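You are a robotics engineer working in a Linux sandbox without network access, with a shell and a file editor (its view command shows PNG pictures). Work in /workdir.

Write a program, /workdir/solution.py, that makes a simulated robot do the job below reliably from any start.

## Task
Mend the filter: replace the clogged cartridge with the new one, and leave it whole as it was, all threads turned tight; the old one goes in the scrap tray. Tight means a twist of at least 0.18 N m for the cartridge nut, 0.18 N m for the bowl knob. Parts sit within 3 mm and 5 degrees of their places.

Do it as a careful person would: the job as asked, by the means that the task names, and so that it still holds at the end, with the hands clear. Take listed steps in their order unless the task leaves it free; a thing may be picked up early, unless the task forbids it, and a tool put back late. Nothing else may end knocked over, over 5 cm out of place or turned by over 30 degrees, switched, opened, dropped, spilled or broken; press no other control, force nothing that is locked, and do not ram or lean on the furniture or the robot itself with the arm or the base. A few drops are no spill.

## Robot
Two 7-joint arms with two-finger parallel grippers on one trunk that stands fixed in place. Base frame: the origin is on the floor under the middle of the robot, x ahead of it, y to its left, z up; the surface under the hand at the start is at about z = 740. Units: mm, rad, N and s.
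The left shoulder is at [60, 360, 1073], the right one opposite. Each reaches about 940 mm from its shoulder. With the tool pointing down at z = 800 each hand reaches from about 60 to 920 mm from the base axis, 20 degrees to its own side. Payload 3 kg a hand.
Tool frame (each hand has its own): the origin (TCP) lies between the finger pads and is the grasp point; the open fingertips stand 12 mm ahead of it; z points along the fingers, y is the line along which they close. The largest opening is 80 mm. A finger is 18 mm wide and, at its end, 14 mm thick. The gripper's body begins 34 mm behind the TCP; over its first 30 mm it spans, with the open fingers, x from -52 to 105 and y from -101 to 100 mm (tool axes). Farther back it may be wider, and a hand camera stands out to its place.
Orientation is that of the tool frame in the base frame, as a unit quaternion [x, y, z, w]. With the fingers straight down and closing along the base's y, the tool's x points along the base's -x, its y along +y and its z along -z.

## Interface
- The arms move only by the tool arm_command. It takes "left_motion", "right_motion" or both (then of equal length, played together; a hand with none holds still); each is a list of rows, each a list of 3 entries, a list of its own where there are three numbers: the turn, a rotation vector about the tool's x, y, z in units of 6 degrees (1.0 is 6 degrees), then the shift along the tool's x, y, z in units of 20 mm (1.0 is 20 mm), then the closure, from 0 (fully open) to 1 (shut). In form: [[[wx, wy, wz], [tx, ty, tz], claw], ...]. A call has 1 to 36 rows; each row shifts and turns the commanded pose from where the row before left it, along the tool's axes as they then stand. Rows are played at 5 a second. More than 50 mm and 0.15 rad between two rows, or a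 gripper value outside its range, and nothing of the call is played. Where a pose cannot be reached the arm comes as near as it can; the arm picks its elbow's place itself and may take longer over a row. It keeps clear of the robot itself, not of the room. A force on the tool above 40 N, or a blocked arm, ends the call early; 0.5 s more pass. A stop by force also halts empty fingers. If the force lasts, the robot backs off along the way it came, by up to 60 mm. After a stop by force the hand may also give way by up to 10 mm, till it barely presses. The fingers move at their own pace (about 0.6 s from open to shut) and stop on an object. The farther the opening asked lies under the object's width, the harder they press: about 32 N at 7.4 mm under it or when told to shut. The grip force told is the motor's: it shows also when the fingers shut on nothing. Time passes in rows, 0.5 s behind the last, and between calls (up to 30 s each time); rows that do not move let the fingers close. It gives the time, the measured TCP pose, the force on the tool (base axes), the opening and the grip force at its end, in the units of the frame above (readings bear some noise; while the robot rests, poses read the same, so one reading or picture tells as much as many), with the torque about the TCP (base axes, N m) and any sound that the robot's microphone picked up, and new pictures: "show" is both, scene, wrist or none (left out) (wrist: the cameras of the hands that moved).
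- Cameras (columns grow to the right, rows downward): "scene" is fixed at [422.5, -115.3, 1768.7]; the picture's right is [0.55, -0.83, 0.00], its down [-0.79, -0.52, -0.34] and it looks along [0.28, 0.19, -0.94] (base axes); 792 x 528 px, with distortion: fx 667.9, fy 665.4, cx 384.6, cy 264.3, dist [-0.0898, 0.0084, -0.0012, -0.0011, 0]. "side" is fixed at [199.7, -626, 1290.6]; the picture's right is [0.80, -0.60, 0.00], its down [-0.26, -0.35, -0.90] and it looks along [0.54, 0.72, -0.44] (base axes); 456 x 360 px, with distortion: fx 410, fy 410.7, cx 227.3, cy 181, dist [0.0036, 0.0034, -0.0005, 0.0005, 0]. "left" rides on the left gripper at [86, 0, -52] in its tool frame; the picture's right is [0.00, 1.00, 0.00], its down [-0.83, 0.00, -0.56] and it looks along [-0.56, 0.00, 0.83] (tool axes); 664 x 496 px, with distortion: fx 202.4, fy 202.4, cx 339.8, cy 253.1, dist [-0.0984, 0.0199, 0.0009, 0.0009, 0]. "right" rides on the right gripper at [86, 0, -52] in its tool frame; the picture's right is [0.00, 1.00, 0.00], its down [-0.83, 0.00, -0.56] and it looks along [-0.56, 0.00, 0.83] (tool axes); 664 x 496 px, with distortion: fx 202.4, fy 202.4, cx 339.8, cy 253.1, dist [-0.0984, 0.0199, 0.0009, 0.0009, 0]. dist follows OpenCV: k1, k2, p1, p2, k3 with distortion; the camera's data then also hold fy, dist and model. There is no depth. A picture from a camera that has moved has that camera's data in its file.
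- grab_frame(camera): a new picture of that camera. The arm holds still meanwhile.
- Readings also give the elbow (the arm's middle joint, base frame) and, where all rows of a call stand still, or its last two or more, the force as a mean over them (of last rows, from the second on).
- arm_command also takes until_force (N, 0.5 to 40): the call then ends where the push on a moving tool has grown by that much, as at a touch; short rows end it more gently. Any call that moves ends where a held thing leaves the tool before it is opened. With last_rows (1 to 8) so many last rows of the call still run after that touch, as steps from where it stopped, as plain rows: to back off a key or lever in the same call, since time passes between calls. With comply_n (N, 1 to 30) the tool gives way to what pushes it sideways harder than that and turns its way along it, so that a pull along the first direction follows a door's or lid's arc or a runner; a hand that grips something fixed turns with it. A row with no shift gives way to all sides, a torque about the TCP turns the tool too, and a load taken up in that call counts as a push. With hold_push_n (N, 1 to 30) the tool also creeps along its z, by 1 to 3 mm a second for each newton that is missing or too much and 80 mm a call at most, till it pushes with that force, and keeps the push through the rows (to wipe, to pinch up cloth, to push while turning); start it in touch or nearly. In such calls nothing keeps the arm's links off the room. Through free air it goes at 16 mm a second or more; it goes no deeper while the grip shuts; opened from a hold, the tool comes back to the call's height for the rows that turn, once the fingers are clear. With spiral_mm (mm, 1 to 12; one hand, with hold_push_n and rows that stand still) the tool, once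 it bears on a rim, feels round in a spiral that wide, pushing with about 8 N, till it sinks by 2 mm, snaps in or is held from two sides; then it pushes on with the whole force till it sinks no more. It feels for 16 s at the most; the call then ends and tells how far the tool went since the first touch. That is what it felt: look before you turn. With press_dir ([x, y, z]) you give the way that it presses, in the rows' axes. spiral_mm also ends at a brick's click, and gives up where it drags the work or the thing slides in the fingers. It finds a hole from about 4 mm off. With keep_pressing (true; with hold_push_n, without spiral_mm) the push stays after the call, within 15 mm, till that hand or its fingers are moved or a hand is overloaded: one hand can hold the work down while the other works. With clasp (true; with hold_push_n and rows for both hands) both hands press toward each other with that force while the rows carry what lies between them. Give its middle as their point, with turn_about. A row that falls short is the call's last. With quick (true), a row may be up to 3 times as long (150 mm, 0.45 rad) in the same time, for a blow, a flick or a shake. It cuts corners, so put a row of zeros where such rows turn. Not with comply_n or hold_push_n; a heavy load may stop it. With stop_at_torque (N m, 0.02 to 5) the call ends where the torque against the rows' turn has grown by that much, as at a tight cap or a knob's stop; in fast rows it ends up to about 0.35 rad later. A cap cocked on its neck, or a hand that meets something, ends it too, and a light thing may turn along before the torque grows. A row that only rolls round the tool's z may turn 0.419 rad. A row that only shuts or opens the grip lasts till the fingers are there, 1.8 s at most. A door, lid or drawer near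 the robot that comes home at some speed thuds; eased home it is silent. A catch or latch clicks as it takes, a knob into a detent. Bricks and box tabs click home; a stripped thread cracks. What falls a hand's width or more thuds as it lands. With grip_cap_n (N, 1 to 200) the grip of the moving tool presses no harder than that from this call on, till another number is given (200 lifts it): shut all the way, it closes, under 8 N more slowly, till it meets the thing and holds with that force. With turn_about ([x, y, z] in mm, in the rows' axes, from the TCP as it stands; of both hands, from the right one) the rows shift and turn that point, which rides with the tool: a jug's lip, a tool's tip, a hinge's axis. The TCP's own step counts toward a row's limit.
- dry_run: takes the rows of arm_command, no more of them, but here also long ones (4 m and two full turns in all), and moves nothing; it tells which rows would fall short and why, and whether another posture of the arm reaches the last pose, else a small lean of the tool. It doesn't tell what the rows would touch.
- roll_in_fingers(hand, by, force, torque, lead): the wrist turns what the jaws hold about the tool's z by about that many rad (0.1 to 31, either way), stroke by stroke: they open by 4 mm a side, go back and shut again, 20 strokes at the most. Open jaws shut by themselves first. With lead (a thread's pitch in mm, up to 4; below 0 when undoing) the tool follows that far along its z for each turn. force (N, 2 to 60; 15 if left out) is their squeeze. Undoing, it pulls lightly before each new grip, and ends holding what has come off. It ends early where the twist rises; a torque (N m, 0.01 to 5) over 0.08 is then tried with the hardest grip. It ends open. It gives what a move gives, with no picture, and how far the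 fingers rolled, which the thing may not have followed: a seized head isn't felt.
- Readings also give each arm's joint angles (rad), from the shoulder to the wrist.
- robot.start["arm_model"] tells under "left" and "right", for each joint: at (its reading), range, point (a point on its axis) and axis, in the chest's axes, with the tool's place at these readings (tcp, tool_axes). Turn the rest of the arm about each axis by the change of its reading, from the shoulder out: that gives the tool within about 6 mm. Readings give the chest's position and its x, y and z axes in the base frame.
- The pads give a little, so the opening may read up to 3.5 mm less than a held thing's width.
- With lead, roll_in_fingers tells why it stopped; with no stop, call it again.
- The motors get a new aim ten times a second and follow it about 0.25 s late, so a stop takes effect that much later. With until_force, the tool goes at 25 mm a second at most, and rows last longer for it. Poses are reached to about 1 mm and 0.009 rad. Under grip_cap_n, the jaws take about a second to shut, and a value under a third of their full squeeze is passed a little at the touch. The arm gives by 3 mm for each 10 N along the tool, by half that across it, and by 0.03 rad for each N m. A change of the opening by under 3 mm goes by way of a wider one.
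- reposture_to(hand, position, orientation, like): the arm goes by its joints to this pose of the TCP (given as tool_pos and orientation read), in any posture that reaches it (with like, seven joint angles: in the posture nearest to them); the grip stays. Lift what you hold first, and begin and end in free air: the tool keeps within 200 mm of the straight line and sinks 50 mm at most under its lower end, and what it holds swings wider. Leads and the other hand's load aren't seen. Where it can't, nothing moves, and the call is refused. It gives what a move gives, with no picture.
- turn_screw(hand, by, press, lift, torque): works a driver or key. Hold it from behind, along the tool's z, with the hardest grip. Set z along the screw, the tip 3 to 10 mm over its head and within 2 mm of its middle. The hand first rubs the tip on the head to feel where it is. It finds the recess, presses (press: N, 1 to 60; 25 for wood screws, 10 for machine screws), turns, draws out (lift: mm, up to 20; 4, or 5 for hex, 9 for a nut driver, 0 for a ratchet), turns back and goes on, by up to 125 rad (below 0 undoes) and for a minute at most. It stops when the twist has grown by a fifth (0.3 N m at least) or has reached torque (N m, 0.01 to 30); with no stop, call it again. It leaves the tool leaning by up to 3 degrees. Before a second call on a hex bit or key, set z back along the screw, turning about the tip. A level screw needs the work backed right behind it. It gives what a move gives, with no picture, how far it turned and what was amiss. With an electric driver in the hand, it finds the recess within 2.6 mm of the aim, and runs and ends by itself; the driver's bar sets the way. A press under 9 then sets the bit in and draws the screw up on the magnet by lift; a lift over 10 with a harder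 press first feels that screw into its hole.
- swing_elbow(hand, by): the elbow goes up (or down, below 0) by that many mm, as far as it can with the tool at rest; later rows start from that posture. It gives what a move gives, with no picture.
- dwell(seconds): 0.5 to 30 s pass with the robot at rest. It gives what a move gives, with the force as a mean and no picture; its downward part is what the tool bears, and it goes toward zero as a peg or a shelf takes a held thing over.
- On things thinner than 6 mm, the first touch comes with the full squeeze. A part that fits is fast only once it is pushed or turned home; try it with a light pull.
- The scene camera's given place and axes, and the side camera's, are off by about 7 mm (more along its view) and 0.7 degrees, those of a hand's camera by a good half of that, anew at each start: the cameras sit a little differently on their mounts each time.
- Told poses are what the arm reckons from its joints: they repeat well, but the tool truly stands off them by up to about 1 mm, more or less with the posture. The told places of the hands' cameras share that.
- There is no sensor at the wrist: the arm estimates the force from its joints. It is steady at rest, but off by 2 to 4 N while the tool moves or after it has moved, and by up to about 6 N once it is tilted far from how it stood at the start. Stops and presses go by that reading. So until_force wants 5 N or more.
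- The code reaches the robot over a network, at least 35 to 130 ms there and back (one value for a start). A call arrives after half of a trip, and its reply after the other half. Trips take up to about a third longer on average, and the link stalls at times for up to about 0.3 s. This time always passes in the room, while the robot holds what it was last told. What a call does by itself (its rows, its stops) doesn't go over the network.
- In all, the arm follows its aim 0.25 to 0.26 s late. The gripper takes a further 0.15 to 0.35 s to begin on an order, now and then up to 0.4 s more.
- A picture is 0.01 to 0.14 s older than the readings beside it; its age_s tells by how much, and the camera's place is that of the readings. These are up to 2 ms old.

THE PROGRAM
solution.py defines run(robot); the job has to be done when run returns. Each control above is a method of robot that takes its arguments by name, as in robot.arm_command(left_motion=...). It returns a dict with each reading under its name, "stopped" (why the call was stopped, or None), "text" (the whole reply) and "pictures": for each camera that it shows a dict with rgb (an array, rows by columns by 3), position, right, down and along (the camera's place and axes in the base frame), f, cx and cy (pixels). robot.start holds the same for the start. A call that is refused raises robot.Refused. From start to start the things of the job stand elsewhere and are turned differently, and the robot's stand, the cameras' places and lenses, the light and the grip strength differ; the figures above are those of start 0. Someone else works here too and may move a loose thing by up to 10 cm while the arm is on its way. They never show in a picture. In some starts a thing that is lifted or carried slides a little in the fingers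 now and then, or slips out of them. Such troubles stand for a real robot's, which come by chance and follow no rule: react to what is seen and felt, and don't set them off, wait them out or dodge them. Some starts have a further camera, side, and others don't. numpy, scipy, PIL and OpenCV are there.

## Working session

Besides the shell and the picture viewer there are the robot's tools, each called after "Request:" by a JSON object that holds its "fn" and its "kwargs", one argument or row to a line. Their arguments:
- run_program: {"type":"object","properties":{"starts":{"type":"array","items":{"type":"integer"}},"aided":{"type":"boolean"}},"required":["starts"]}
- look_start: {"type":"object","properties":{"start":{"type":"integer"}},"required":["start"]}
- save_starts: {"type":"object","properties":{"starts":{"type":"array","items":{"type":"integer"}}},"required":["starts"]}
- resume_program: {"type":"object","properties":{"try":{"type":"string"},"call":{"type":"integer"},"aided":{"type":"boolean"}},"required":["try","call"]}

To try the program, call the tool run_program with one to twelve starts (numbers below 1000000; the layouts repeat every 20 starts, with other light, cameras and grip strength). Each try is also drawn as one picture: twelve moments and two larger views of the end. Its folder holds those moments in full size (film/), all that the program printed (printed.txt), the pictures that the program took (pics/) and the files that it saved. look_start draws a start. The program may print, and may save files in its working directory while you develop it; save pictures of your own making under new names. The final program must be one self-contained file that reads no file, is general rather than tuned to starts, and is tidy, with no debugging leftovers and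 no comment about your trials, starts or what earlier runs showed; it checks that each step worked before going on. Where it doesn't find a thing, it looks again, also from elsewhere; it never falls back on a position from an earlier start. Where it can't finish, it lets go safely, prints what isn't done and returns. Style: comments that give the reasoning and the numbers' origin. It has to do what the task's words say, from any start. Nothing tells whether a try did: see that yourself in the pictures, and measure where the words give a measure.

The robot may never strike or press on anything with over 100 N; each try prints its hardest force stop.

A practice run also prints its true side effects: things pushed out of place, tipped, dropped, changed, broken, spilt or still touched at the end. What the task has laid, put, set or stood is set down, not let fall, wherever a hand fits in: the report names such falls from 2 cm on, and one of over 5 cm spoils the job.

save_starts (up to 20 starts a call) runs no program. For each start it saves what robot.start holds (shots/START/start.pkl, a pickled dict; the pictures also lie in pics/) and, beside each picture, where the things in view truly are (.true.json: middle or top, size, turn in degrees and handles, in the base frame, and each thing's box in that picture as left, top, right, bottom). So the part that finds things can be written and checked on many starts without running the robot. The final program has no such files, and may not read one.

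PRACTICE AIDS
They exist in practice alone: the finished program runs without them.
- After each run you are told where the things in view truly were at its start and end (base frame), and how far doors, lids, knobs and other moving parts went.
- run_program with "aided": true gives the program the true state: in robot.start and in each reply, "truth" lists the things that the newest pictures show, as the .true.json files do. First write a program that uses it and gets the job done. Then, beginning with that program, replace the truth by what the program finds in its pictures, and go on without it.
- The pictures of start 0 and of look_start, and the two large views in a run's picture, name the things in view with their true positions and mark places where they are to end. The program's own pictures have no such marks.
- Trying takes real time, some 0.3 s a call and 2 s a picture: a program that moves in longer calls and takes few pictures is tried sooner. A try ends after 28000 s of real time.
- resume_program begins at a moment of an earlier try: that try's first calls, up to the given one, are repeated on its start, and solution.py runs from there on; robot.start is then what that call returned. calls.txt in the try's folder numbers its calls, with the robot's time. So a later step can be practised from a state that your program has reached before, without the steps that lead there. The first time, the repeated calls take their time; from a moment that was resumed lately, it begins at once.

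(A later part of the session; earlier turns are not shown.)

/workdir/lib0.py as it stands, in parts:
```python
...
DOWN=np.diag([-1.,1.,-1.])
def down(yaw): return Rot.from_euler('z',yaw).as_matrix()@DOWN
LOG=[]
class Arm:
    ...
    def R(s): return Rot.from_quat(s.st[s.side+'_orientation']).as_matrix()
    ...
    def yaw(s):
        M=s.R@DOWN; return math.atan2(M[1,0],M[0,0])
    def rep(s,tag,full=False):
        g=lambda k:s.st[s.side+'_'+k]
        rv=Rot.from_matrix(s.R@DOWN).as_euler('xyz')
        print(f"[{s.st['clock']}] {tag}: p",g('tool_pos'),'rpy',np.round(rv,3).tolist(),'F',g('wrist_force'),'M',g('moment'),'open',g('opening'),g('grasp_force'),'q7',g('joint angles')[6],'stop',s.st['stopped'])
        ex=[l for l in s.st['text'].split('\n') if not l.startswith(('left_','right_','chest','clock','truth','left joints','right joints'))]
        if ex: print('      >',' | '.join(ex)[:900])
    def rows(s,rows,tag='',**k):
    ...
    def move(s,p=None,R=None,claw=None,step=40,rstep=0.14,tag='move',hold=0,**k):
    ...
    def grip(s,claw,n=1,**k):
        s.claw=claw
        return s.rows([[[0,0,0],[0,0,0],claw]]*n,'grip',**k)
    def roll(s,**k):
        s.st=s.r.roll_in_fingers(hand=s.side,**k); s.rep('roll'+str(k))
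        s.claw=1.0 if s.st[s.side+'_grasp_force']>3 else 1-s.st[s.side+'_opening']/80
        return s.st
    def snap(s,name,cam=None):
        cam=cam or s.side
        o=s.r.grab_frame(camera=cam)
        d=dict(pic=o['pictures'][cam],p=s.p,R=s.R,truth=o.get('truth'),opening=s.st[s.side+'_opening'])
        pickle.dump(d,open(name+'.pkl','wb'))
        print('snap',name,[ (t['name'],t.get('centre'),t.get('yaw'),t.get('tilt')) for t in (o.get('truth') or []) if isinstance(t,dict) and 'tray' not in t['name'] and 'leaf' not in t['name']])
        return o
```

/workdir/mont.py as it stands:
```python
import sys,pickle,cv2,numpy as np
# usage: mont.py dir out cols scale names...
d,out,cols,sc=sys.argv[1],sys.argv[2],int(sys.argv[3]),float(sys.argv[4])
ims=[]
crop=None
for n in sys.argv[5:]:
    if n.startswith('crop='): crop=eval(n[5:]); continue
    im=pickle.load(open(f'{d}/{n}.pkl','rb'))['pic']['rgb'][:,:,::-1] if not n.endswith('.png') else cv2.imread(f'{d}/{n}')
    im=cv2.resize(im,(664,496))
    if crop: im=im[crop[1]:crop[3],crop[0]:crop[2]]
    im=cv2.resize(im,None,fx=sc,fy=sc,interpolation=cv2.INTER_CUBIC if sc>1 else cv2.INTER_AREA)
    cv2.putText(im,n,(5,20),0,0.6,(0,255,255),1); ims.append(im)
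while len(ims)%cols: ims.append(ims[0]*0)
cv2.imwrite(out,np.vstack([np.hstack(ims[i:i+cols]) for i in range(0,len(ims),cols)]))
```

```bash
cd /workdir; python3 - <<'E'
s=open('lib0.py').read()
s=s.replace("""        M=s.R@DOWN; return math.atan2(M[1,0],M[0,0])
""","""        M=s.R@DOWN; y=math.atan2(M[1,0],M[0,0])
        sg=1 if s.side=='left' else -1
        e=math.atan2(s.p[1]-360*sg,s.p[0]-60)+sg*s.st[s.side+'_joint angles'][6]
        return y+2*math.pi*round((e-y)/2/math.pi)
    def go(s,p=None,yaw=None,claw=None,step=40,rstep=0.14,hold=0,**k):
        if claw is not None: s.claw=claw
        p0,R0,y0=s.p,s.R,s.yaw
        p=p0 if p is None else np.array(p,float); yaw=y0 if yaw is None else yaw
        t0=Rot.from_matrix(R0@down(y0).T).as_rotvec()
        n=max(1,math.ceil(np.linalg.norm(p-p0)/step),math.ceil(math.hypot(yaw-y0,np.linalg.norm(t0))/rstep))
        Rs=[Rot.from_rotvec(t0*(1-i/n)).as_matrix()@down(y0+(yaw-y0)*i/n) for i in range(n+1)]
        rows=[[(Rot.from_matrix(Rs[i].T@Rs[i+1]).as_rotvec()/math.radians(6)).tolist(),(Rs[i].T@(p-p0)/n/20).tolist(),s.claw] for i in range(n)]
        rows+=[[[0,0,0],[0,0,0],s.claw]]*hold
        for i in range(0,len(rows),36):
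            s.rows(rows[i:i+36],'go'+str(np.round(p,1).tolist()),**k)
            if s.st['stopped']: break
            if 'out of reach' in s.st['text']: raise Exception('reach')
        return s.st
""")
s=s.replace("[ (t['name'],t.get('centre'),t.get('yaw'),t.get('tilt')) for t in (o.get('truth') or []) if isinstance(t,dict) and 'tray' not in t['name'] and 'leaf' not in t['name']]","[ (t['name'],t.get('centre'),t.get('yaw'),t.get('tilt')) for t in (o.get('truth') or []) if WATCH[0] in t['name']]").replace("LOG=[]","WATCH=['knob']")
open('lib0.py','w').write(s)
E
cat > e2.py <<'E'
def run(robot):
    a=Arm(robot,'right')
    X,Y=700,20
    a.go([X,Y,940],0)
    a.snap('f1')
    a.go([X-160,Y-200,940],0)
    a.go([X-160,Y-200,775],0)
    a.go([X-160,Y-200,750],0,step=3,until_force=6)
    a.snap('f2')
    a.grip(0.3)
    a.go([X-160,Y-200,800],0)
    a.snap('f3')
    a.go([X-160,Y-200,930],0)
    WATCH[0]='filter bowl'
    a.go([X,Y,930],0)
    a.go([X,Y,900],0)
    a.snap('g0')
    a.go([X,Y,863],0,step=5,until_force=6)
    a.snap('g1')
    a.grip(1)
    a.snap('g2')
    a.go([X,Y,880],0,step=4)
    a.go([X,Y,1000],0,step=15)
    a.snap('g3')
    a.go([X-160,Y-50,1000],0)
    a.go([X-160,Y-50,850],0)
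    a.snap('g4')
    a.go([X-160,Y-50,825],0,step=3,until_force=6)
    a.grip(0.3)
    a.go([X-160,Y-50,880],0)
    a.snap('g5')
    a.go([X-160,Y-50,930],0)
    WATCH[0]='nut'
    a.move([X-70,Y,900],Rot.from_euler('y',-0.6).as_matrix()@DOWN)
    a.snap('h0')
    a.go([X-70,Y,930],0)
    a.go([X,Y,930],0)
    a.go([X,Y,900],0)
    a.snap('h1')
    a.go([X,Y,860],0,step=10)
    a.snap('h2')
    a.go([X,Y,837],0,step=4,until_force=6)
    a.snap('h3')
    a.grip(1)
    a.snap('h4')
E
cat lib0.py e2.py > solution.py
```

```text
(no output)
```

Request:
{"fn": "resume_program", "kwargs": {
  "try": "003_start0",
  "call": 30,
  "aided": true
}}

```text
start 0: the program ran to its end; ended at 264 s after 40 calls; force stops 0; side effects: vf nut is still touched; picture: runs/004_start0/film.png
truly, at the start (base frame, mm): new cartridge middle [702.0, 300.0, 766.0], turned 88.0 degrees; filter bowl middle [700.0, 20.0, 818.0], turned -90.0 degrees; cartridge nut middle [700.0, 20.0, 830.0], turned -90.0 degrees; bowl knob middle [700.0, 20.0, 879.0], turned -90.0 degrees; clogged cartridge middle [700.0, 20.0, 796.0], turned -90.0 degrees; scrap tray top [705.0, -260.0, 744.0], turned -90.0 degrees; scrap tray middle [705.0, -260.0, 757.0], turned -90.0 degrees; filter leaflet middle [957.0, -31.0, 873.0], turned -80.0 degrees
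truly, at the end (base frame, mm): new cartridge middle [702.0, 300.0, 766.0], turned 88.0 degrees; filter bowl middle [541.0, -29.0, 788.0], turned -90.0 degrees; cartridge nut middle [700.0, 20.0, 830.0], turned -90.0 degrees; bowl knob middle [540.0, -180.0, 753.0], turned 88.0 degrees; clogged cartridge middle [700.0, 20.0, 796.0], turned -90.0 degrees; scrap tray top [705.0, -260.0, 744.0], turned -90.0 degrees; filter leaflet middle [957.0, -31.0, 873.0], turned -80.0 degrees; scrap tray middle [705.0, -260.0, 757.0], turned -90.0 degrees
d by as much as was asked; the commanded pose now lies on the row's line, as far along as the tool got
      > stopped in row 9 (right hand): the force on the tool changed by as much as was asked; the commanded pose now lies on the row's line, as far along as the tool got
[250.7] grip: p [540.5, -29.7, 832.7] rpy [0.002, -0.004, -0.004] F [-0.6, -0.3, -0.1] M [0.17, -0.19, 0.0] open 55.7 0.0 q7 0.646 stop None
[251.8] go[540.0, -30.0, 880.0]: p [539.7, -30.3, 879.6] rpy [-0.004, 0.004, 0.002] F [-0.7, -0.4, -1.9] M [0.21, -0.1, -0.16] open 55.7 0.1 q7 0.632 stop None
snap g5 [('filter bowl', [541.0, -29.0, 788.0], -90.0, 0)]
[253.0] go[540.0, -30.0, 930.0]: p [540.4, -29.7, 931.0] rpy [-0.004, 0.002, 0.006] F [0.9, -0.3, -2.0] M [0.12, -0.07, -0.1] open 55.7 0.1 q7 0.621 stop None
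[254.6] move[630.0, 20.0, 900.0]: p [630.4, 19.4, 899.4] rpy [0.008, -0.595, -0.013] F [0.5, -1.0, 0.3] M [-0.04, 0.01, 0.12] open 55.7 0.1 q7 1.349 stop None
snap h0 [('cartridge nut', [700.0, 20.0, 830.0], -90.0, 0)]
[256.5] go[630.0, 20.0, 930.0]: p [629.7, 20.2, 930.8] rpy [-0.0, -0.006, 0.004] F [-1.3, 0.6, -2.3] M [-0.06, -0.26, 0.0] open 55.7 0.1 q7 0.641 stop None
[257.5] go[700.0, 20.0, 930.0]: p [700.1, 19.8, 930.0] rpy [-0.002, 0.0, 0.004] F [-0.8, -0.2, 0.4] M [0.07, -0.1, -0.02] open 55.7 0.1 q7 0.578 stop None
[258.5] go[700.0, 20.0, 900.0]: p [699.7, 20.2, 899.7] rpy [0.006, 0.002, -0.006] F [-0.7, -1.0, -1.9] M [0.09, -0.21, -0.02] open 55.7 0.1 q7 0.585 stop None
snap h1 [('cartridge nut', [700.0, 20.0, 830.0], -90.0, 0)]
[260.1] go[700.0, 20.0, 860.0]: p [700.4, 19.5, 860.4] rpy [-0.002, -0.004, 0.002] F [0.4, 0.2, -0.3] M [0.21, 0.04, -0.16] open 55.7 0.2 q7 0.583 stop None
snap h2 [('cartridge nut', [700.0, 20.0, 830.0], -90.0, 0)]
[262.2] go[700.0, 20.0, 837.0]: p [700.2, 20.1, 842.9] rpy [-0.002, -0.002, 0.002] F [0.4, 0.5, 1.2] M [0.02, 0.05, -0.06] open 55.7 0.0 q7 0.585 stop stopped in row 6 (right hand): the force on the tool changed by as much as was asked; the commanded pose now lies on the row's line, as far along as the tool got
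      > stopped in row 6 (right hand): the force on the tool changed by as much as was asked; the commanded pose now lies on the row's line, as far along as the tool got
snap h3 [('cartridge nut', [700.0, 20.0, 830.0], -90.0, 0)]
[264.2] grip: p [700.2, 20.2, 842.9] rpy [-0.002, -0.002, 0.002] F [0.2, 0.6, 1.1] M [0.04, 0.05, -0.09] open 28.4 31.8 q7 0.585 stop None
snap h4 [('cartridge nut', [700.0, 20.0, 830.0], -90.0, 0)]
```

```bash
cd /workdir; head -32 runs/004_start0/printed.txt | cut -c1-220; python3 mont.py runs/004_start0 v/a.png 4 1.5 'crop=(180,80,500,430)' f1 f3 g0 g2 g3 g4 g5 h0 h1 h2 h3 h4
```

```text
[221.5] go[700.0, 20.0, 940.0]: p [700.5, 20.3, 938.7] rpy [0.004, -0.0, 0.008] F [0.4, -0.4, -0.2] M [0.3, 0.13, -0.02] open 32.8 31.7 q7 0.534 stop None
snap f1 [('bowl knob', [700.0, 20.0, 933.0], 88.0, 1)]
[223.8] go[540.0, -180.0, 940.0]: p [538.3, -179.7, 940.5] rpy [-0.002, -0.0, -0.004] F [-0.3, -0.4, -0.2] M [0.12, -0.06, -0.04] open 32.8 31.2 q7 0.365 stop None
[225.4] go[540.0, -180.0, 775.0]: p [540.0, -179.6, 776.3] rpy [-0.002, -0.002, -0.006] F [0.1, -0.9, 0.0] M [0.25, 0.11, -0.14] open 32.8 31.4 q7 0.358 stop None
[227.7] go[540.0, -180.0, 750.0]: p [540.5, -179.8, 759.2] rpy [-0.002, 0.002, 0.006] F [0.4, -1.1, -1.0] M [0.22, -0.01, 0.04] open 32.8 31.5 q7 0.349 stop stopped in row 8 (right hand): the force on the tool changed by
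      > stopped in row 8 (right hand): the force on the tool changed by as much as was asked; the commanded pose now lies on the row's line, as far along as the tool got
snap f2 [('bowl knob', [540.0, -180.0, 753.0], 88.0, 1)]
[229.1] grip: p [540.5, -179.8, 759.2] rpy [-0.002, 0.002, 0.006] F [0.3, -0.9, -0.6] M [0.19, -0.02, 0.02] open 55.9 0.2 q7 0.349 stop None
[230.2] go[540.0, -180.0, 800.0]: p [539.2, -180.4, 799.7] rpy [-0.002, -0.002, -0.006] F [0.7, -0.4, -1.5] M [0.03, 0.07, -0.13] open 55.9 0.1 q7 0.36 stop None
snap f3 [('bowl knob', [540.0, -180.0, 753.0], 88.0, 0)]
[231.7] go[540.0, -180.0, 930.0]: p [540.1, -180.0, 930.9] rpy [0.004, 0.004, 0.006] F [0.8, -0.1, -1.5] M [0.14, 0.05, 0.0] open 55.9 0.1 q7 0.347 stop None
[234.0] go[700.0, 20.0, 930.0]: p [700.5, 19.5, 929.4] rpy [-0.006, -0.0, -0.006] F [0.4, 0.8, -0.8] M [0.05, 0.01, -0.1] open 55.9 0.1 q7 0.559 stop None
[234.8] go[700.0, 20.0, 900.0]: p [700.7, 21.0, 901.4] rpy [0.006, -0.0, 0.004] F [-0.9, -1.1, -0.6] M [0.25, -0.11, -0.05] open 55.9 0.0 q7 0.548 stop None
snap g0 [('filter bowl', [700.0, 20.0, 818.0], -90.0, 0)]
[237.2] go[700.0, 20.0, 863.0]: p [699.7, 20.1, 862.6] rpy [-0.002, -0.004, 0.004] F [-0.1, -0.9, -0.5] M [0.36, 0.03, 0.0] open 55.9 0.0 q7 0.553 stop None
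snap g1 [('filter bowl', [700.0, 20.0, 818.0], -90.0, 0)]
[239.1] grip: p [699.6, 19.8, 863.0] rpy [0.002, -0.004, 0.004] F [-0.7, -0.6, 0.8] M [0.24, 0.0, 0.02] open 37.7 32.2 q7 0.552 stop None
snap g2 [('filter bowl', [700.0, 20.0, 818.0], -90.0, 0)]
[240.9] go[700.0, 20.0, 880.0]: p [699.9, 19.4, 879.4] rpy [-0.006, 0.004, -0.006] F [-1.7, 0.3, -2.9] M [0.12, -0.19, -0.1] open 37.7 32.1 q7 0.56 stop None
[243.4] go[700.0, 20.0, 1000.0]: p [699.8, 19.6, 999.2] rpy [-0.0, -0.004, 0.004] F [0.6, -1.6, -2.6] M [0.27, 0.01, -0.02] open 37.7 31.6 q7 0.548 stop None
snap g3 [('filter bowl', [700.0, 20.0, 955.0], -90.0, 0)]
[245.2] go[540.0, -30.0, 1000.0]: p [539.9, -29.9, 1000.7] rpy [0.004, 0.004, 0.002] F [0.7, -0.6, -3.3] M [0.09, 0.06, -0.24] open 37.7 32.0 q7 0.606 stop None
[246.6] go[540.0, -30.0, 850.0]: p [540.3, -29.8, 849.4] rpy [0.0, -0.004, -0.004] F [1.5, 0.3, -2.0] M [0.1, 0.02, 0.02] open 37.7 32.2 q7 0.642 stop None
snap g4 [('filter bowl', [541.0, -30.0, 805.0], -90.0, 0)]
[249.2] go[540.0, -30.0, 825.0]: p [540.5, -29.8, 832.7] rpy [0.002, -0.004, -0.004] F [-0.7, -0.1, 0.2] M [0.2, -0.14, 0.08] open 37.7 31.8 q7 0.646 stop stopped in row 9 (right hand): the force on the tool changed by a
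      > stopped in row 9 (right hand): the force on the tool changed by as much as was asked; the commanded pose now lies on the row's line, as far along as the tool got
[250.7] grip: p [540.5, -29.7, 832.7] rpy [0.002, -0.004, -0.004] F [-0.6, -0.3, -0.1] M [0.17, -0.19, 0.0] open 55.7 0.0 q7 0.646 stop None
[251.8] go[540.0, -30.0, 880.0]: p [539.7, -30.3, 879.6] rpy [-0.004, 0.004, 0.002] F [-0.7, -0.4, -1.9] M [0.21, -0.1, -0.16] open 55.7 0.1 q7 0.632 stop None
snap g5 [('filter bowl', [541.0, -29.0, 788.0], -90.0, 0)]
[253.0] go[540.0, -30.0, 930.0]: p [540.4, -29.7, 931.0] rpy [-0.004, 0.002, 0.006] F [0.9, -0.3, -2.0] M [0.12, -0.07, -0.1] open 55.7 0.1 q7 0.621 stop None
[254.6] move[630.0, 20.0, 900.0]: p [630.4, 19.4, 899.4] rpy [0.008, -0.595, -0.013] F [0.5, -1.0, 0.3] M [-0.04, 0.01, 0.12] open 55.7 0.1 q7 1.349 stop None
snap h0 [('cartridge nut', [700.0, 20.0, 830.0], -90.0, 0)]
```

View /workdir/v/a.png

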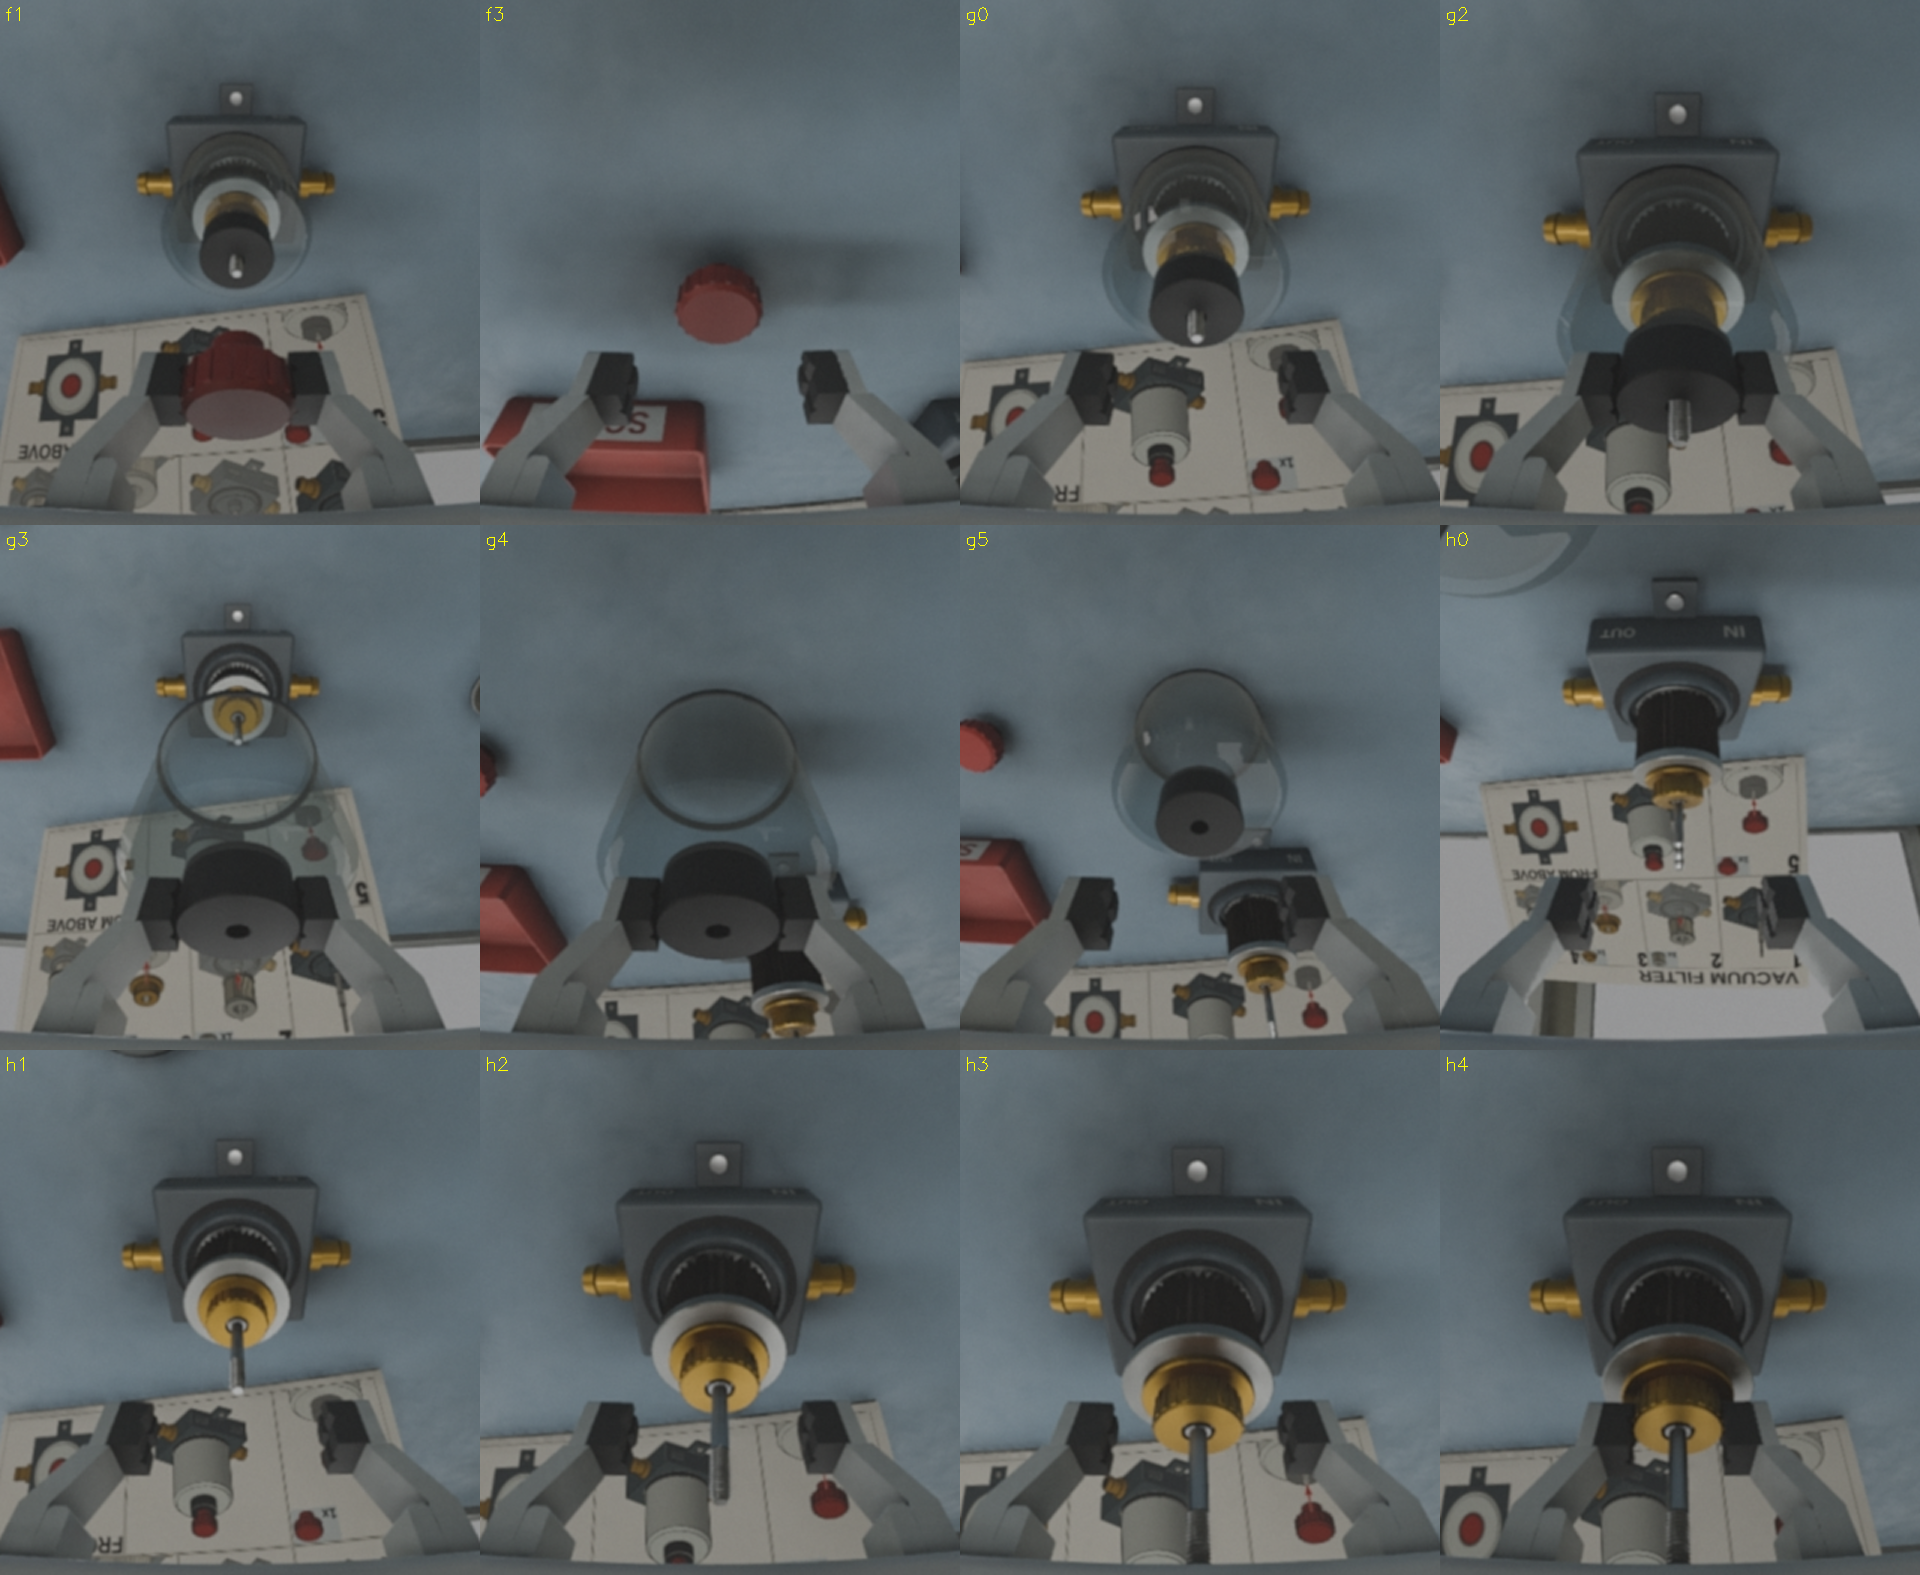

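```bash
cd /workdir; tail -4 runs/004_start0/calls.txt; python3 - <<'E'
s=open('lib0.py').read()
s=s.replace("'stop',s.st['stopped'])","'STOP' if s.st['stopped'] else '')").replace("' | '.join(ex)[:900]","' | '.join(ex).replace(\"; the commanded pose now lies on the row's line, as far along as the tool got\",'')[:900]")
open('lib0.py','w').write(s)
E
cat > e2.py <<'E'
def run(robot):
    a=Arm(robot,'right')
    X,Y=700,20
    WATCH[0]='nut'
    a.grip(0.4)
    a.go([X,Y,844],0)
    a.grip(1)
    a.roll(by=-3,force=32,torque=0.6,lead=-1.5)
    a.snap('e')
    for i in range(6):
        a.roll(by=-31,force=25,lead=-1.5)
        a.snap(f'e{i}')
        if a.st['right_grasp_force']>3: break
    a.grip(1)
    a.go([X,Y,920],step=6)
    a.snap('f0')
    a.go([X,Y,930],0)
    a.snap('f1')
    a.go([X-60,Y-140,930],0)
    a.go([X-160,Y+100,930],0)
    a.go([X-220,Y+150,930],0)
    a.go([X-220,Y+150,780],0)
    a.go([X-220,Y+150,750],0,step=3,until_force=6)
    a.snap('f2')
    a.grip(0.3)
    a.go([X-220,Y+150,800],0)
    a.snap('f3')
    a.go([X-220,Y+150,930],0,claw=0)
    WATCH[0]='clogged'
    a.go([X,Y,930],0)
    a.go([X,Y,880],0)
    a.snap('g0')
    a.go([X,Y,846],0,step=5,until_force=6)
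    a.snap('g1')
    a.go([X,Y,930],0)
    a.move([X-70,Y,900],Rot.from_euler('y',-0.6).as_matrix()@DOWN)
    a.snap('g2')
    a.snap('g3','side')
    a.snap('g4','scene')
E
cat lib0.py e2.py > solution.py
```

```text
67 262.2 s arm_command
68 262.4 s grab_frame
69 264.2 s arm_command
70 264.3 s grab_frame
```

Request:
{"fn": "resume_program", "kwargs": {
  "try": "004_start0",
  "call": 69,
  "aided": true
}}

```text
start 0: the program ran to its end; ended at 502 s after 36 calls; force stops 0; side effects: none; picture: runs/005_start0/film.png
truly, at the start (base frame, mm): new cartridge middle [702.0, 300.0, 766.0], turned 88.0 degrees; filter bowl middle [700.0, 20.0, 818.0], turned -90.0 degrees; cartridge nut middle [700.0, 20.0, 830.0], turned -90.0 degrees; bowl knob middle [700.0, 20.0, 879.0], turned -90.0 degrees; clogged cartridge middle [700.0, 20.0, 796.0], turned -90.0 degrees; scrap tray top [705.0, -260.0, 744.0], turned -90.0 degrees; scrap tray middle [705.0, -260.0, 757.0], turned -90.0 degrees; filter leaflet middle [957.0, -31.0, 873.0], turned -80.0 degrees
truly, at the end (base frame, mm): new cartridge middle [702.0, 300.0, 766.0], turned 88.0 degrees; filter bowl middle [541.0, -29.0, 788.0], turned -90.0 degrees; cartridge nut middle [480.0, 170.0, 748.0], turned -92.0 degrees; bowl knob middle [540.0, -180.0, 753.0], turned 87.0 degrees; clogged cartridge middle [700.0, 20.0, 796.0], turned -90.0 degrees; scrap tray top [705.0, -260.0, 744.0], turned -90.0 degrees; scrap tray middle [705.0, -260.0, 757.0], turned -90.0 degrees; filter leaflet middle [957.0, -31.0, 873.0], turned -80.0 degrees
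rtridge nut', [700.0, 21.0, 913.0], -92.0, 1)]
[480.1] go[640.0, -120.0, 930.0]: p [639.3, -118.9, 929.7] rpy [0.004, 0.002, -0.004] F [-0.3, -1.0, -2.3] M [0.21, -0.07, -0.04] open 28.1 31.3 q7 0.391 
[482.9] go[540.0, 120.0, 930.0]: p [540.2, 118.8, 930.1] rpy [0.002, 0.004, 0.004] F [0.0, 0.6, -1.5] M [-0.02, 0.01, -0.13] open 28.1 31.2 q7 0.815 
[484.1] go[480.0, 170.0, 930.0]: p [480.2, 170.6, 930.0] rpy [-0.002, 0.0, 0.0] F [0.6, -0.1, -0.7] M [0.18, 0.07, -0.05] open 28.1 31.9 q7 0.948 
[486.3] go[480.0, 170.0, 780.0]: p [480.6, 169.1, 779.5] rpy [-0.002, 0.0, 0.0] F [0.6, 0.7, -1.1] M [-0.01, 0.01, -0.05] open 28.1 31.5 q7 0.965 
[488.5] go[480.0, 170.0, 750.0]: p [480.0, 170.2, 764.3] rpy [-0.0, -0.002, 0.002] F [0.3, -0.3, 0.2] M [0.14, -0.03, -0.21] open 28.1 30.6 q7 0.967 STOP
      > stopped in row 8 (right hand): the force on the tool changed by as much as was asked
snap f2 [('cartridge nut', [480.0, 170.0, 748.0], -92.0, 0)]
[490.0] grip: p [480.0, 170.3, 764.3] rpy [-0.0, -0.002, 0.002] F [0.2, -0.2, 0.5] M [0.16, -0.05, -0.2] open 56.1 0.1 q7 0.967 
[490.9] go[480.0, 170.0, 800.0]: p [479.4, 169.2, 799.3] rpy [-0.002, 0.002, -0.006] F [0.0, 1.0, -0.7] M [0.02, -0.05, -0.22] open 56.1 0.0 q7 0.97 
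snap f3 [('cartridge nut', [480.0, 170.0, 748.0], -92.0, 0)]
[492.6] go[480.0, 170.0, 930.0]: p [479.6, 169.5, 930.3] rpy [-0.0, -0.002, 0.002] F [-0.1, 1.0, -1.6] M [0.0, -0.03, -0.12] open 79.9 0.1 q7 0.946 
[494.6] go[700.0, 20.0, 930.0]: p [699.8, 20.1, 930.4] rpy [0.002, -0.0, 0.004] F [0.1, 0.5, -1.8] M [-0.05, 0.13, -0.05] open 79.9 0.0 q7 0.55 
[495.9] go[700.0, 20.0, 880.0]: p [700.0, 20.0, 880.3] rpy [0.0, -0.002, -0.006] F [-0.4, 0.8, 0.3] M [0.09, 0.0, 0.11] open 79.9 0.1 q7 0.564 
snap g0 [('clogged cartridge', [700.0, 20.0, 796.0], -90.0, 0)]
[498.1] go[700.0, 20.0, 846.0]: p [700.0, 20.1, 845.9] rpy [-0.0, -0.002, 0.002] F [1.1, -2.3, -0.8] M [0.39, 0.18, 0.02] open 79.9 0.1 q7 0.557 
snap g1 [('clogged cartridge', [700.0, 20.0, 796.0], -90.0, 0)]
[499.5] go[700.0, 20.0, 930.0]: p [700.8, 20.3, 929.4] rpy [-0.002, 0.002, 0.002] F [-0.5, 0.6, -1.0] M [-0.01, -0.08, -0.04] open 79.9 0.0 q7 0.553 
[501.3] move[630.0, 20.0, 900.0]: p [629.6, 20.7, 900.4] rpy [0.002, -0.597, -0.007] F [-0.3, 0.8, 0.6] M [-0.21, -0.12, -0.03] open 79.9 0.0 q7 1.274 
snap g2 [('clogged cartridge', [700.0, 20.0, 796.0], -90.0, 0)]
snap g3 [('clogged cartridge', [700.0, 20.0, 796.0], -90.0, 0)]
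snap g4 [('clogged cartridge', [700.0, 20.0, 796.0], -90.0, 0)]
```

```bash
cd /workdir; head -24 runs/005_start0/printed.txt | cut -c1-220; python3 mont.py runs/005_start0 v/a.png 4 1.5 'crop=(180,80,500,430)' e0 f0 f1 f2 f3 g0 g1 g2
```

```text
[266.7] grip: p [700.4, 20.1, 843.1] rpy [-0.004, -0.0, -0.002] F [-0.6, -0.2, -0.4] M [-0.02, -0.04, -0.03] open 48.4 0.1 q7 0.588 
[267.6] go[700.0, 20.0, 844.0]: p [699.5, 19.4, 843.9] rpy [-0.004, -0.0, -0.002] F [0.2, 0.1, -2.0] M [0.05, 0.08, -0.04] open 48.4 0.0 q7 0.588 
[268.9] grip: p [699.5, 20.0, 844.0] rpy [-0.002, -0.0, -0.002] F [0.9, 0.3, -2.0] M [0.31, 0.12, -0.03] open 28.4 32.0 q7 0.586 
[279.5] roll{'by': -3, 'force': 32, 'torque': 0.6, 'lead': -1.5}: p [700.9, 20.1, 844.5] rpy [-0.002, 0.002, 3.0] F [0.0, -0.1, -0.6] M [0.19, -0.03, -0.06] open 44.4 0.1 q7 -2.199 
      > fingers rolled: -3.002 | strokes: 2
snap e [('cartridge nut', [700.0, 20.0, 830.0], 82.0, 0)]
[343.3] roll{'by': -31, 'force': 25, 'lead': -1.5}: p [700.5, 20.4, 847.4] rpy [0.001, 0.002, -2.058] F [1.0, -1.3, -1.0] M [0.22, 0.03, -0.15] open 44.2 0.1 q7 -3.386 
      > fingers rolled: -13.788 | strokes: 5
snap e0 [('cartridge nut', [700.0, 20.0, 833.0], 152.0, 0)]
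[406.5] roll{'by': -31, 'force': 25, 'lead': -1.5}: p [699.7, 19.5, 850.0] rpy [0.002, -0.004, -2.059] F [1.1, -0.3, -1.7] M [0.29, 0.02, -0.02] open 44.2 0.1 q7 -3.388 
      > fingers rolled: -12.566 | strokes: 5
snap e1 [('cartridge nut', [700.0, 20.0, 834.0], 151.0, 0)]
[466.8] roll{'by': -31, 'force': 25, 'lead': -1.5}: p [699.9, 20.3, 857.2] rpy [0.009, -0.001, -2.059] F [0.3, -0.9, -2.2] M [0.21, 0.09, -0.07] open 28.3 24.0 q7 -3.389 STOP
      > fingers rolled: -12.566 | strokes: 5 | stopped: it has come off its thread and is still held
snap e2 [('cartridge nut', [700.0, 20.0, 841.0], 150.0, 1)]
[467.8] grip: p [699.9, 20.3, 856.8] rpy [0.009, -0.001, -2.059] F [0.2, -0.5, -2.3] M [0.16, 0.11, -0.1] open 28.1 31.6 q7 -3.389 
[470.6] go[700.0, 20.0, 920.0]: p [700.5, 20.4, 919.4] rpy [-0.003, -0.005, -2.059] F [0.6, 0.8, -2.7] M [0.08, -0.01, -0.2] open 28.1 32.3 q7 -3.417 
snap f0 [('cartridge nut', [700.0, 21.0, 903.0], 150.0, 1)]
[477.6] go[700.0, 20.0, 930.0]: p [700.4, 20.9, 928.9] rpy [-0.0, -0.006, 0.002] F [0.1, -1.0, -2.1] M [0.16, -0.03, -0.06] open 28.1 31.8 q7 0.543 
snap f1 [('cartridge nut', [700.0, 21.0, 913.0], -92.0, 1)]
[480.1] go[640.0, -120.0, 930.0]: p [639.3, -118.9, 929.7] rpy [0.004, 0.002, -0.004] F [-0.3, -1.0, -2.3] M [0.21, -0.07, -0.04] open 28.1 31.3 q7 0.391 
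[482.9] go[540.0, 120.0, 930.0]: p [540.2, 118.8, 930.1] rpy [0.002, 0.004, 0.004] F [0.0, 0.6, -1.5] M [-0.02, 0.01, -0.13] open 28.1 31.2 q7 0.815 
[484.1] go[480.0, 170.0, 930.0]: p [480.2, 170.6, 930.0] rpy [-0.002, 0.0, 0.0] F [0.6, -0.1, -0.7] M [0.18, 0.07, -0.05] open 28.1 31.9 q7 0.948 
[486.3] go[480.0, 170.0, 780.0]: p [480.6, 169.1, 779.5] rpy [-0.002, 0.0, 0.0] F [0.6, 0.7, -1.1] M [-0.01, 0.01, -0.05] open 28.1 31.5 q7 0.965 
```

View /workdir/v/a.png

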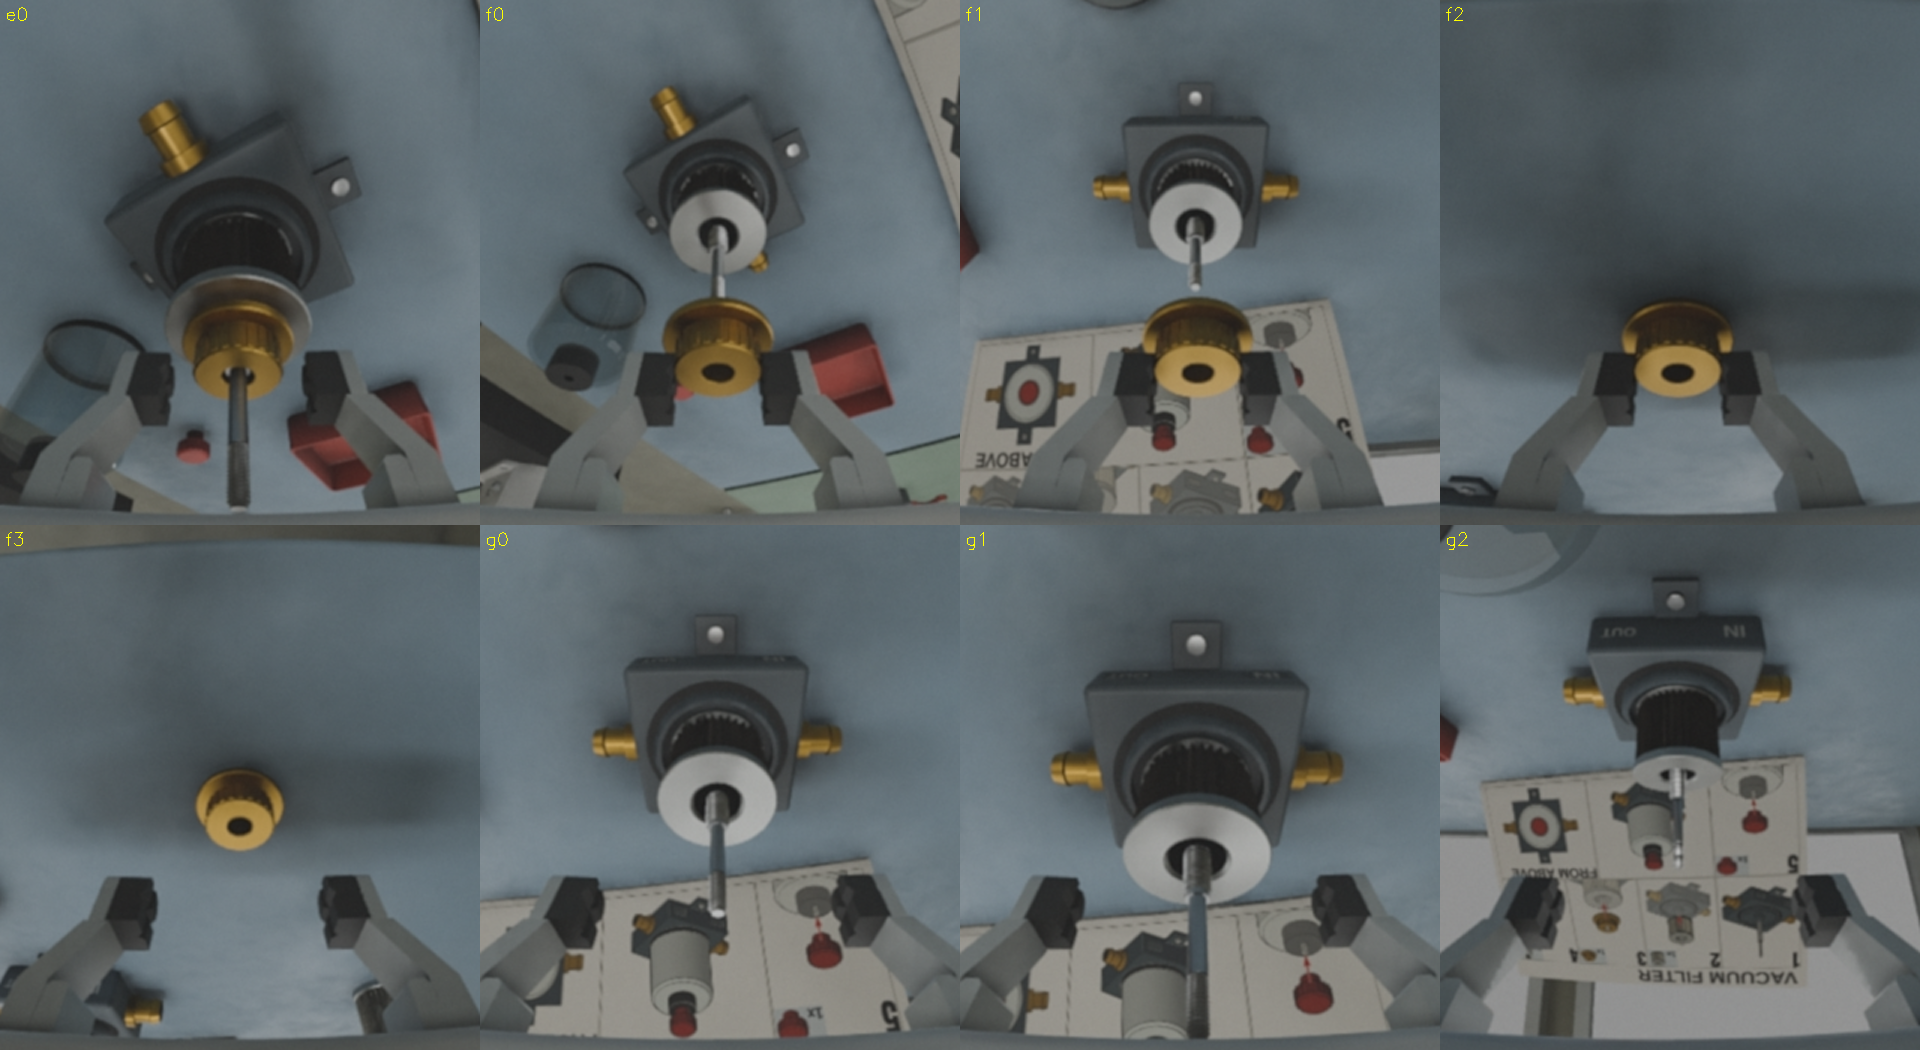

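```bash
cd /workdir; tail -7 runs/005_start0/calls.txt; python3 - <<'E'
s=open('lib0.py').read()
s=s.replace("def down(yaw): return Rot.from_euler('z',yaw).as_matrix()@DOWN","def down(yaw,lean=0): return Rot.from_euler('ZY',[yaw,lean]).as_matrix()@DOWN")
s=s.replace("def go(s,p=None,yaw=None,claw=None,","def go(s,p=None,yaw=None,lean=0,claw=None,")
s=s.replace("t0=Rot.from_matrix(R0@down(y0).T).as_rotvec()","l0=math.asin(R0[2,0]); t0=Rot.from_matrix(R0@down(y0,l0).T).as_rotvec()")
s=s.replace("math.hypot(yaw-y0,np.linalg.norm(t0))/rstep","(math.hypot(yaw-y0,lean-l0)+np.linalg.norm(t0))/rstep")
s=s.replace("@down(y0+(yaw-y0)*i/n)","@down(y0+(yaw-y0)*i/n,l0+(lean-l0)*i/n)")
open('lib0.py','w').write(s)
E
cat > e2.py <<'E'
def run(robot):
    a=Arm(robot,'right'); l=Arm(robot,'left')
    X,Y=700,20
    WATCH[0]='clogged'
    h=1.0; T=math.radians(45)
    R=down(h+math.pi,T); G=np.array([X,Y,810.])
    a.go([X,Y,950],h+math.pi-1.0,0)
    a.go(G-70*R[:,2]+[0,0,60],h+math.pi,T)
    print(a.st['right_joint angles'],a.st['right_elbow'])
    l.go([560,150,950],-0.6,-0.5)
    l.go([580,110,890],-0.6,-0.7)
    a.go(G-60*R[:,2],h+math.pi,T,step=15)
    a.snap('a0')
    a.go(G,h+math.pi,T,step=5,until_force=7)
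    a.snap('a1')
    l.snap('a2')
    a.snap('a3','side')
    a.grip(1)
    a.snap('a4')
    a.go(G+[0,0,130],h+math.pi,T,step=10)
    a.snap('a5')
    l.snap('a6')
    l.go([560,250,1000],0,0)
    a.go([705,-260,930],0.3+math.pi,T)
    a.snap('a7')
    a.go([705,-260,830],0.3+math.pi,T)
    a.go([705,-260,775],0.3+math.pi,T,step=4,until_force=6)
    a.snap('a8')
    a.snap('a9','side')
    a.grip(0)
    a.go([705,-260,930],0.3+math.pi,T)
    a.snap('a10')
    a.go([600,-260,980],0,0)
    a.go([X,Y,930],0,0)
    a.go([X,Y,860],0,0)
    a.snap('a11')
    a.go([X,Y,950],0,0)
    a.go([520,-360,1000],0,0)
E
cat lib0.py e2.py > solution.py
```

```text
99 498.1 s arm_command
100 498.2 s grab_frame
101 499.5 s arm_command
102 501.3 s arm_command
103 501.4 s grab_frame
104 501.6 s grab_frame
105 501.7 s grab_frame
```

Request:
{"fn": "resume_program", "kwargs": {
  "try": "005_start0",
  "call": 101,
  "aided": true
}}

```text
start 0: the program ran to its end; ended at 553 s after 31 calls; force stops 0; side effects: none; picture: runs/006_start0/film.png
truly, at the start (base frame, mm): new cartridge middle [702.0, 300.0, 766.0], turned 88.0 degrees; filter bowl middle [700.0, 20.0, 818.0], turned -90.0 degrees; cartridge nut middle [700.0, 20.0, 830.0], turned -90.0 degrees; bowl knob middle [700.0, 20.0, 879.0], turned -90.0 degrees; clogged cartridge middle [700.0, 20.0, 796.0], turned -90.0 degrees; scrap tray top [705.0, -260.0, 744.0], turned -90.0 degrees; scrap tray middle [705.0, -260.0, 757.0], turned -90.0 degrees; filter leaflet middle [957.0, -31.0, 873.0], turned -80.0 degrees
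truly, at the end (base frame, mm): new cartridge middle [702.0, 300.0, 766.0], turned 88.0 degrees; filter bowl middle [541.0, -29.0, 788.0], turned -90.0 degrees; cartridge nut middle [480.0, 170.0, 748.0], turned -92.0 degrees; bowl knob middle [540.0, -180.0, 753.0], turned 87.0 degrees; clogged cartridge middle [707.0, -259.0, 770.0], turned -130.0 degrees; scrap tray top [705.0, -260.0, 744.0], turned -90.0 degrees; scrap tray middle [705.0, -260.0, 757.0], turned -90.0 degrees
1, 0.789, -2.135] F [1.2, 0.2, -0.4] M [0.14, -0.19, 0.1] open 53.8 32.0 q7 -3.176 
snap a4 [('clogged cartridge', [700.0, 20.0, 796.0], -90.0, 0)]
[522.7] go[700.0, 20.0, 940.0]: p [699.7, 19.8, 940.2] rpy [0.011, 0.786, -2.137] F [1.3, 0.7, -1.2] M [0.17, -0.07, 0.0] open 53.8 31.5 q7 -3.208 
snap a5 [('clogged cartridge', [700.0, 21.0, 926.0], -90.0, 0)]
snap a6 [('clogged cartridge', [700.0, 21.0, 926.0], -90.0, 0)]
[527.1] go[560.0, 250.0, 1000.0]: p [559.3, 249.9, 999.4] rpy [0.002, -0.004, 0.004] F [-1.0, -1.7, 0.7] M [0.08, -0.12, 0.11] open 79.9 0.1 q7 -0.229 
[530.2] go[705.0, -260.0, 930.0]: p [704.5, -257.9, 929.8] rpy [0.002, 0.782, -2.841] F [1.6, -0.5, -0.7] M [0.12, -0.03, 0.27] open 53.8 32.2 q7 -2.876 
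snap a7 [('clogged cartridge', [706.0, -258.0, 916.0], -130.0, 0)]
[532.3] go[705.0, -260.0, 830.0]: p [704.7, -261.6, 830.2] rpy [0.003, 0.784, -2.841] F [1.0, 0.1, -2.2] M [0.21, -0.02, 0.08] open 53.8 31.7 q7 -2.932 
[535.8] go[705.0, -260.0, 775.0]: p [705.7, -260.1, 784.4] rpy [-0.004, 0.787, -2.843] F [-0.1, -1.4, 1.5] M [0.01, -0.11, 0.14] open 53.8 31.6 q7 -3.229 STOP
      > stopped in row 14 (right hand): the force on the tool changed by as much as was asked
snap a8 [('clogged cartridge', [707.0, -259.0, 770.0], -130.0, 0)]
snap a9 [('clogged cartridge', [707.0, -259.0, 770.0], -130.0, 0)]
[537.4] grip: p [704.8, -259.9, 784.4] rpy [-0.004, 0.787, -2.843] F [0.9, -0.7, 0.4] M [0.03, -0.11, 0.18] open 79.8 0.0 q7 -3.196 
[538.8] go[705.0, -260.0, 930.0]: p [704.5, -260.2, 929.3] rpy [-0.005, 0.785, -2.848] F [0.9, -0.3, -0.3] M [0.01, -0.14, 0.21] open 79.8 0.1 q7 -3.044 
snap a10 [('clogged cartridge', [707.0, -259.0, 770.0], -130.0, 0)]
[544.8] go[600.0, -260.0, 980.0]: p [600.7, -261.1, 980.6] rpy [0.0, -0.004, -0.002] F [1.8, 1.1, -0.7] M [0.01, 0.3, -0.04] open 79.8 0.2 q7 -0.49 
[547.1] go[700.0, 20.0, 930.0]: p [698.1, 21.4, 928.6] rpy [-0.006, 0.006, 0.002] F [-1.2, 0.8, -0.3] M [-0.15, -0.19, -0.05] open 79.8 0.0 q7 0.096 
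[548.1] go[700.0, 20.0, 860.0]: p [700.8, 19.7, 860.5] rpy [0.004, -0.002, 0.002] F [1.7, 0.3, 0.6] M [0.16, 0.19, -0.04] open 79.8 0.0 q7 0.075 
snap a11 [('clogged cartridge', [707.0, -259.0, 770.0], -130.0, 0)]
[550.0] go[700.0, 20.0, 950.0]: p [700.1, 20.1, 949.7] rpy [0.0, 0.0, 0.0] F [-1.3, 0.5, -1.8] M [0.04, -0.11, -0.17] open 79.8 0.0 q7 0.168 
[552.9] go[520.0, -360.0, 1000.0]: p [519.0, -359.9, 1000.4] rpy [0.004, -0.0, 0.002] F [1.1, 0.9, -1.8] M [0.18, -0.01, -0.22] open 79.8 0.0 q7 -0.506
```

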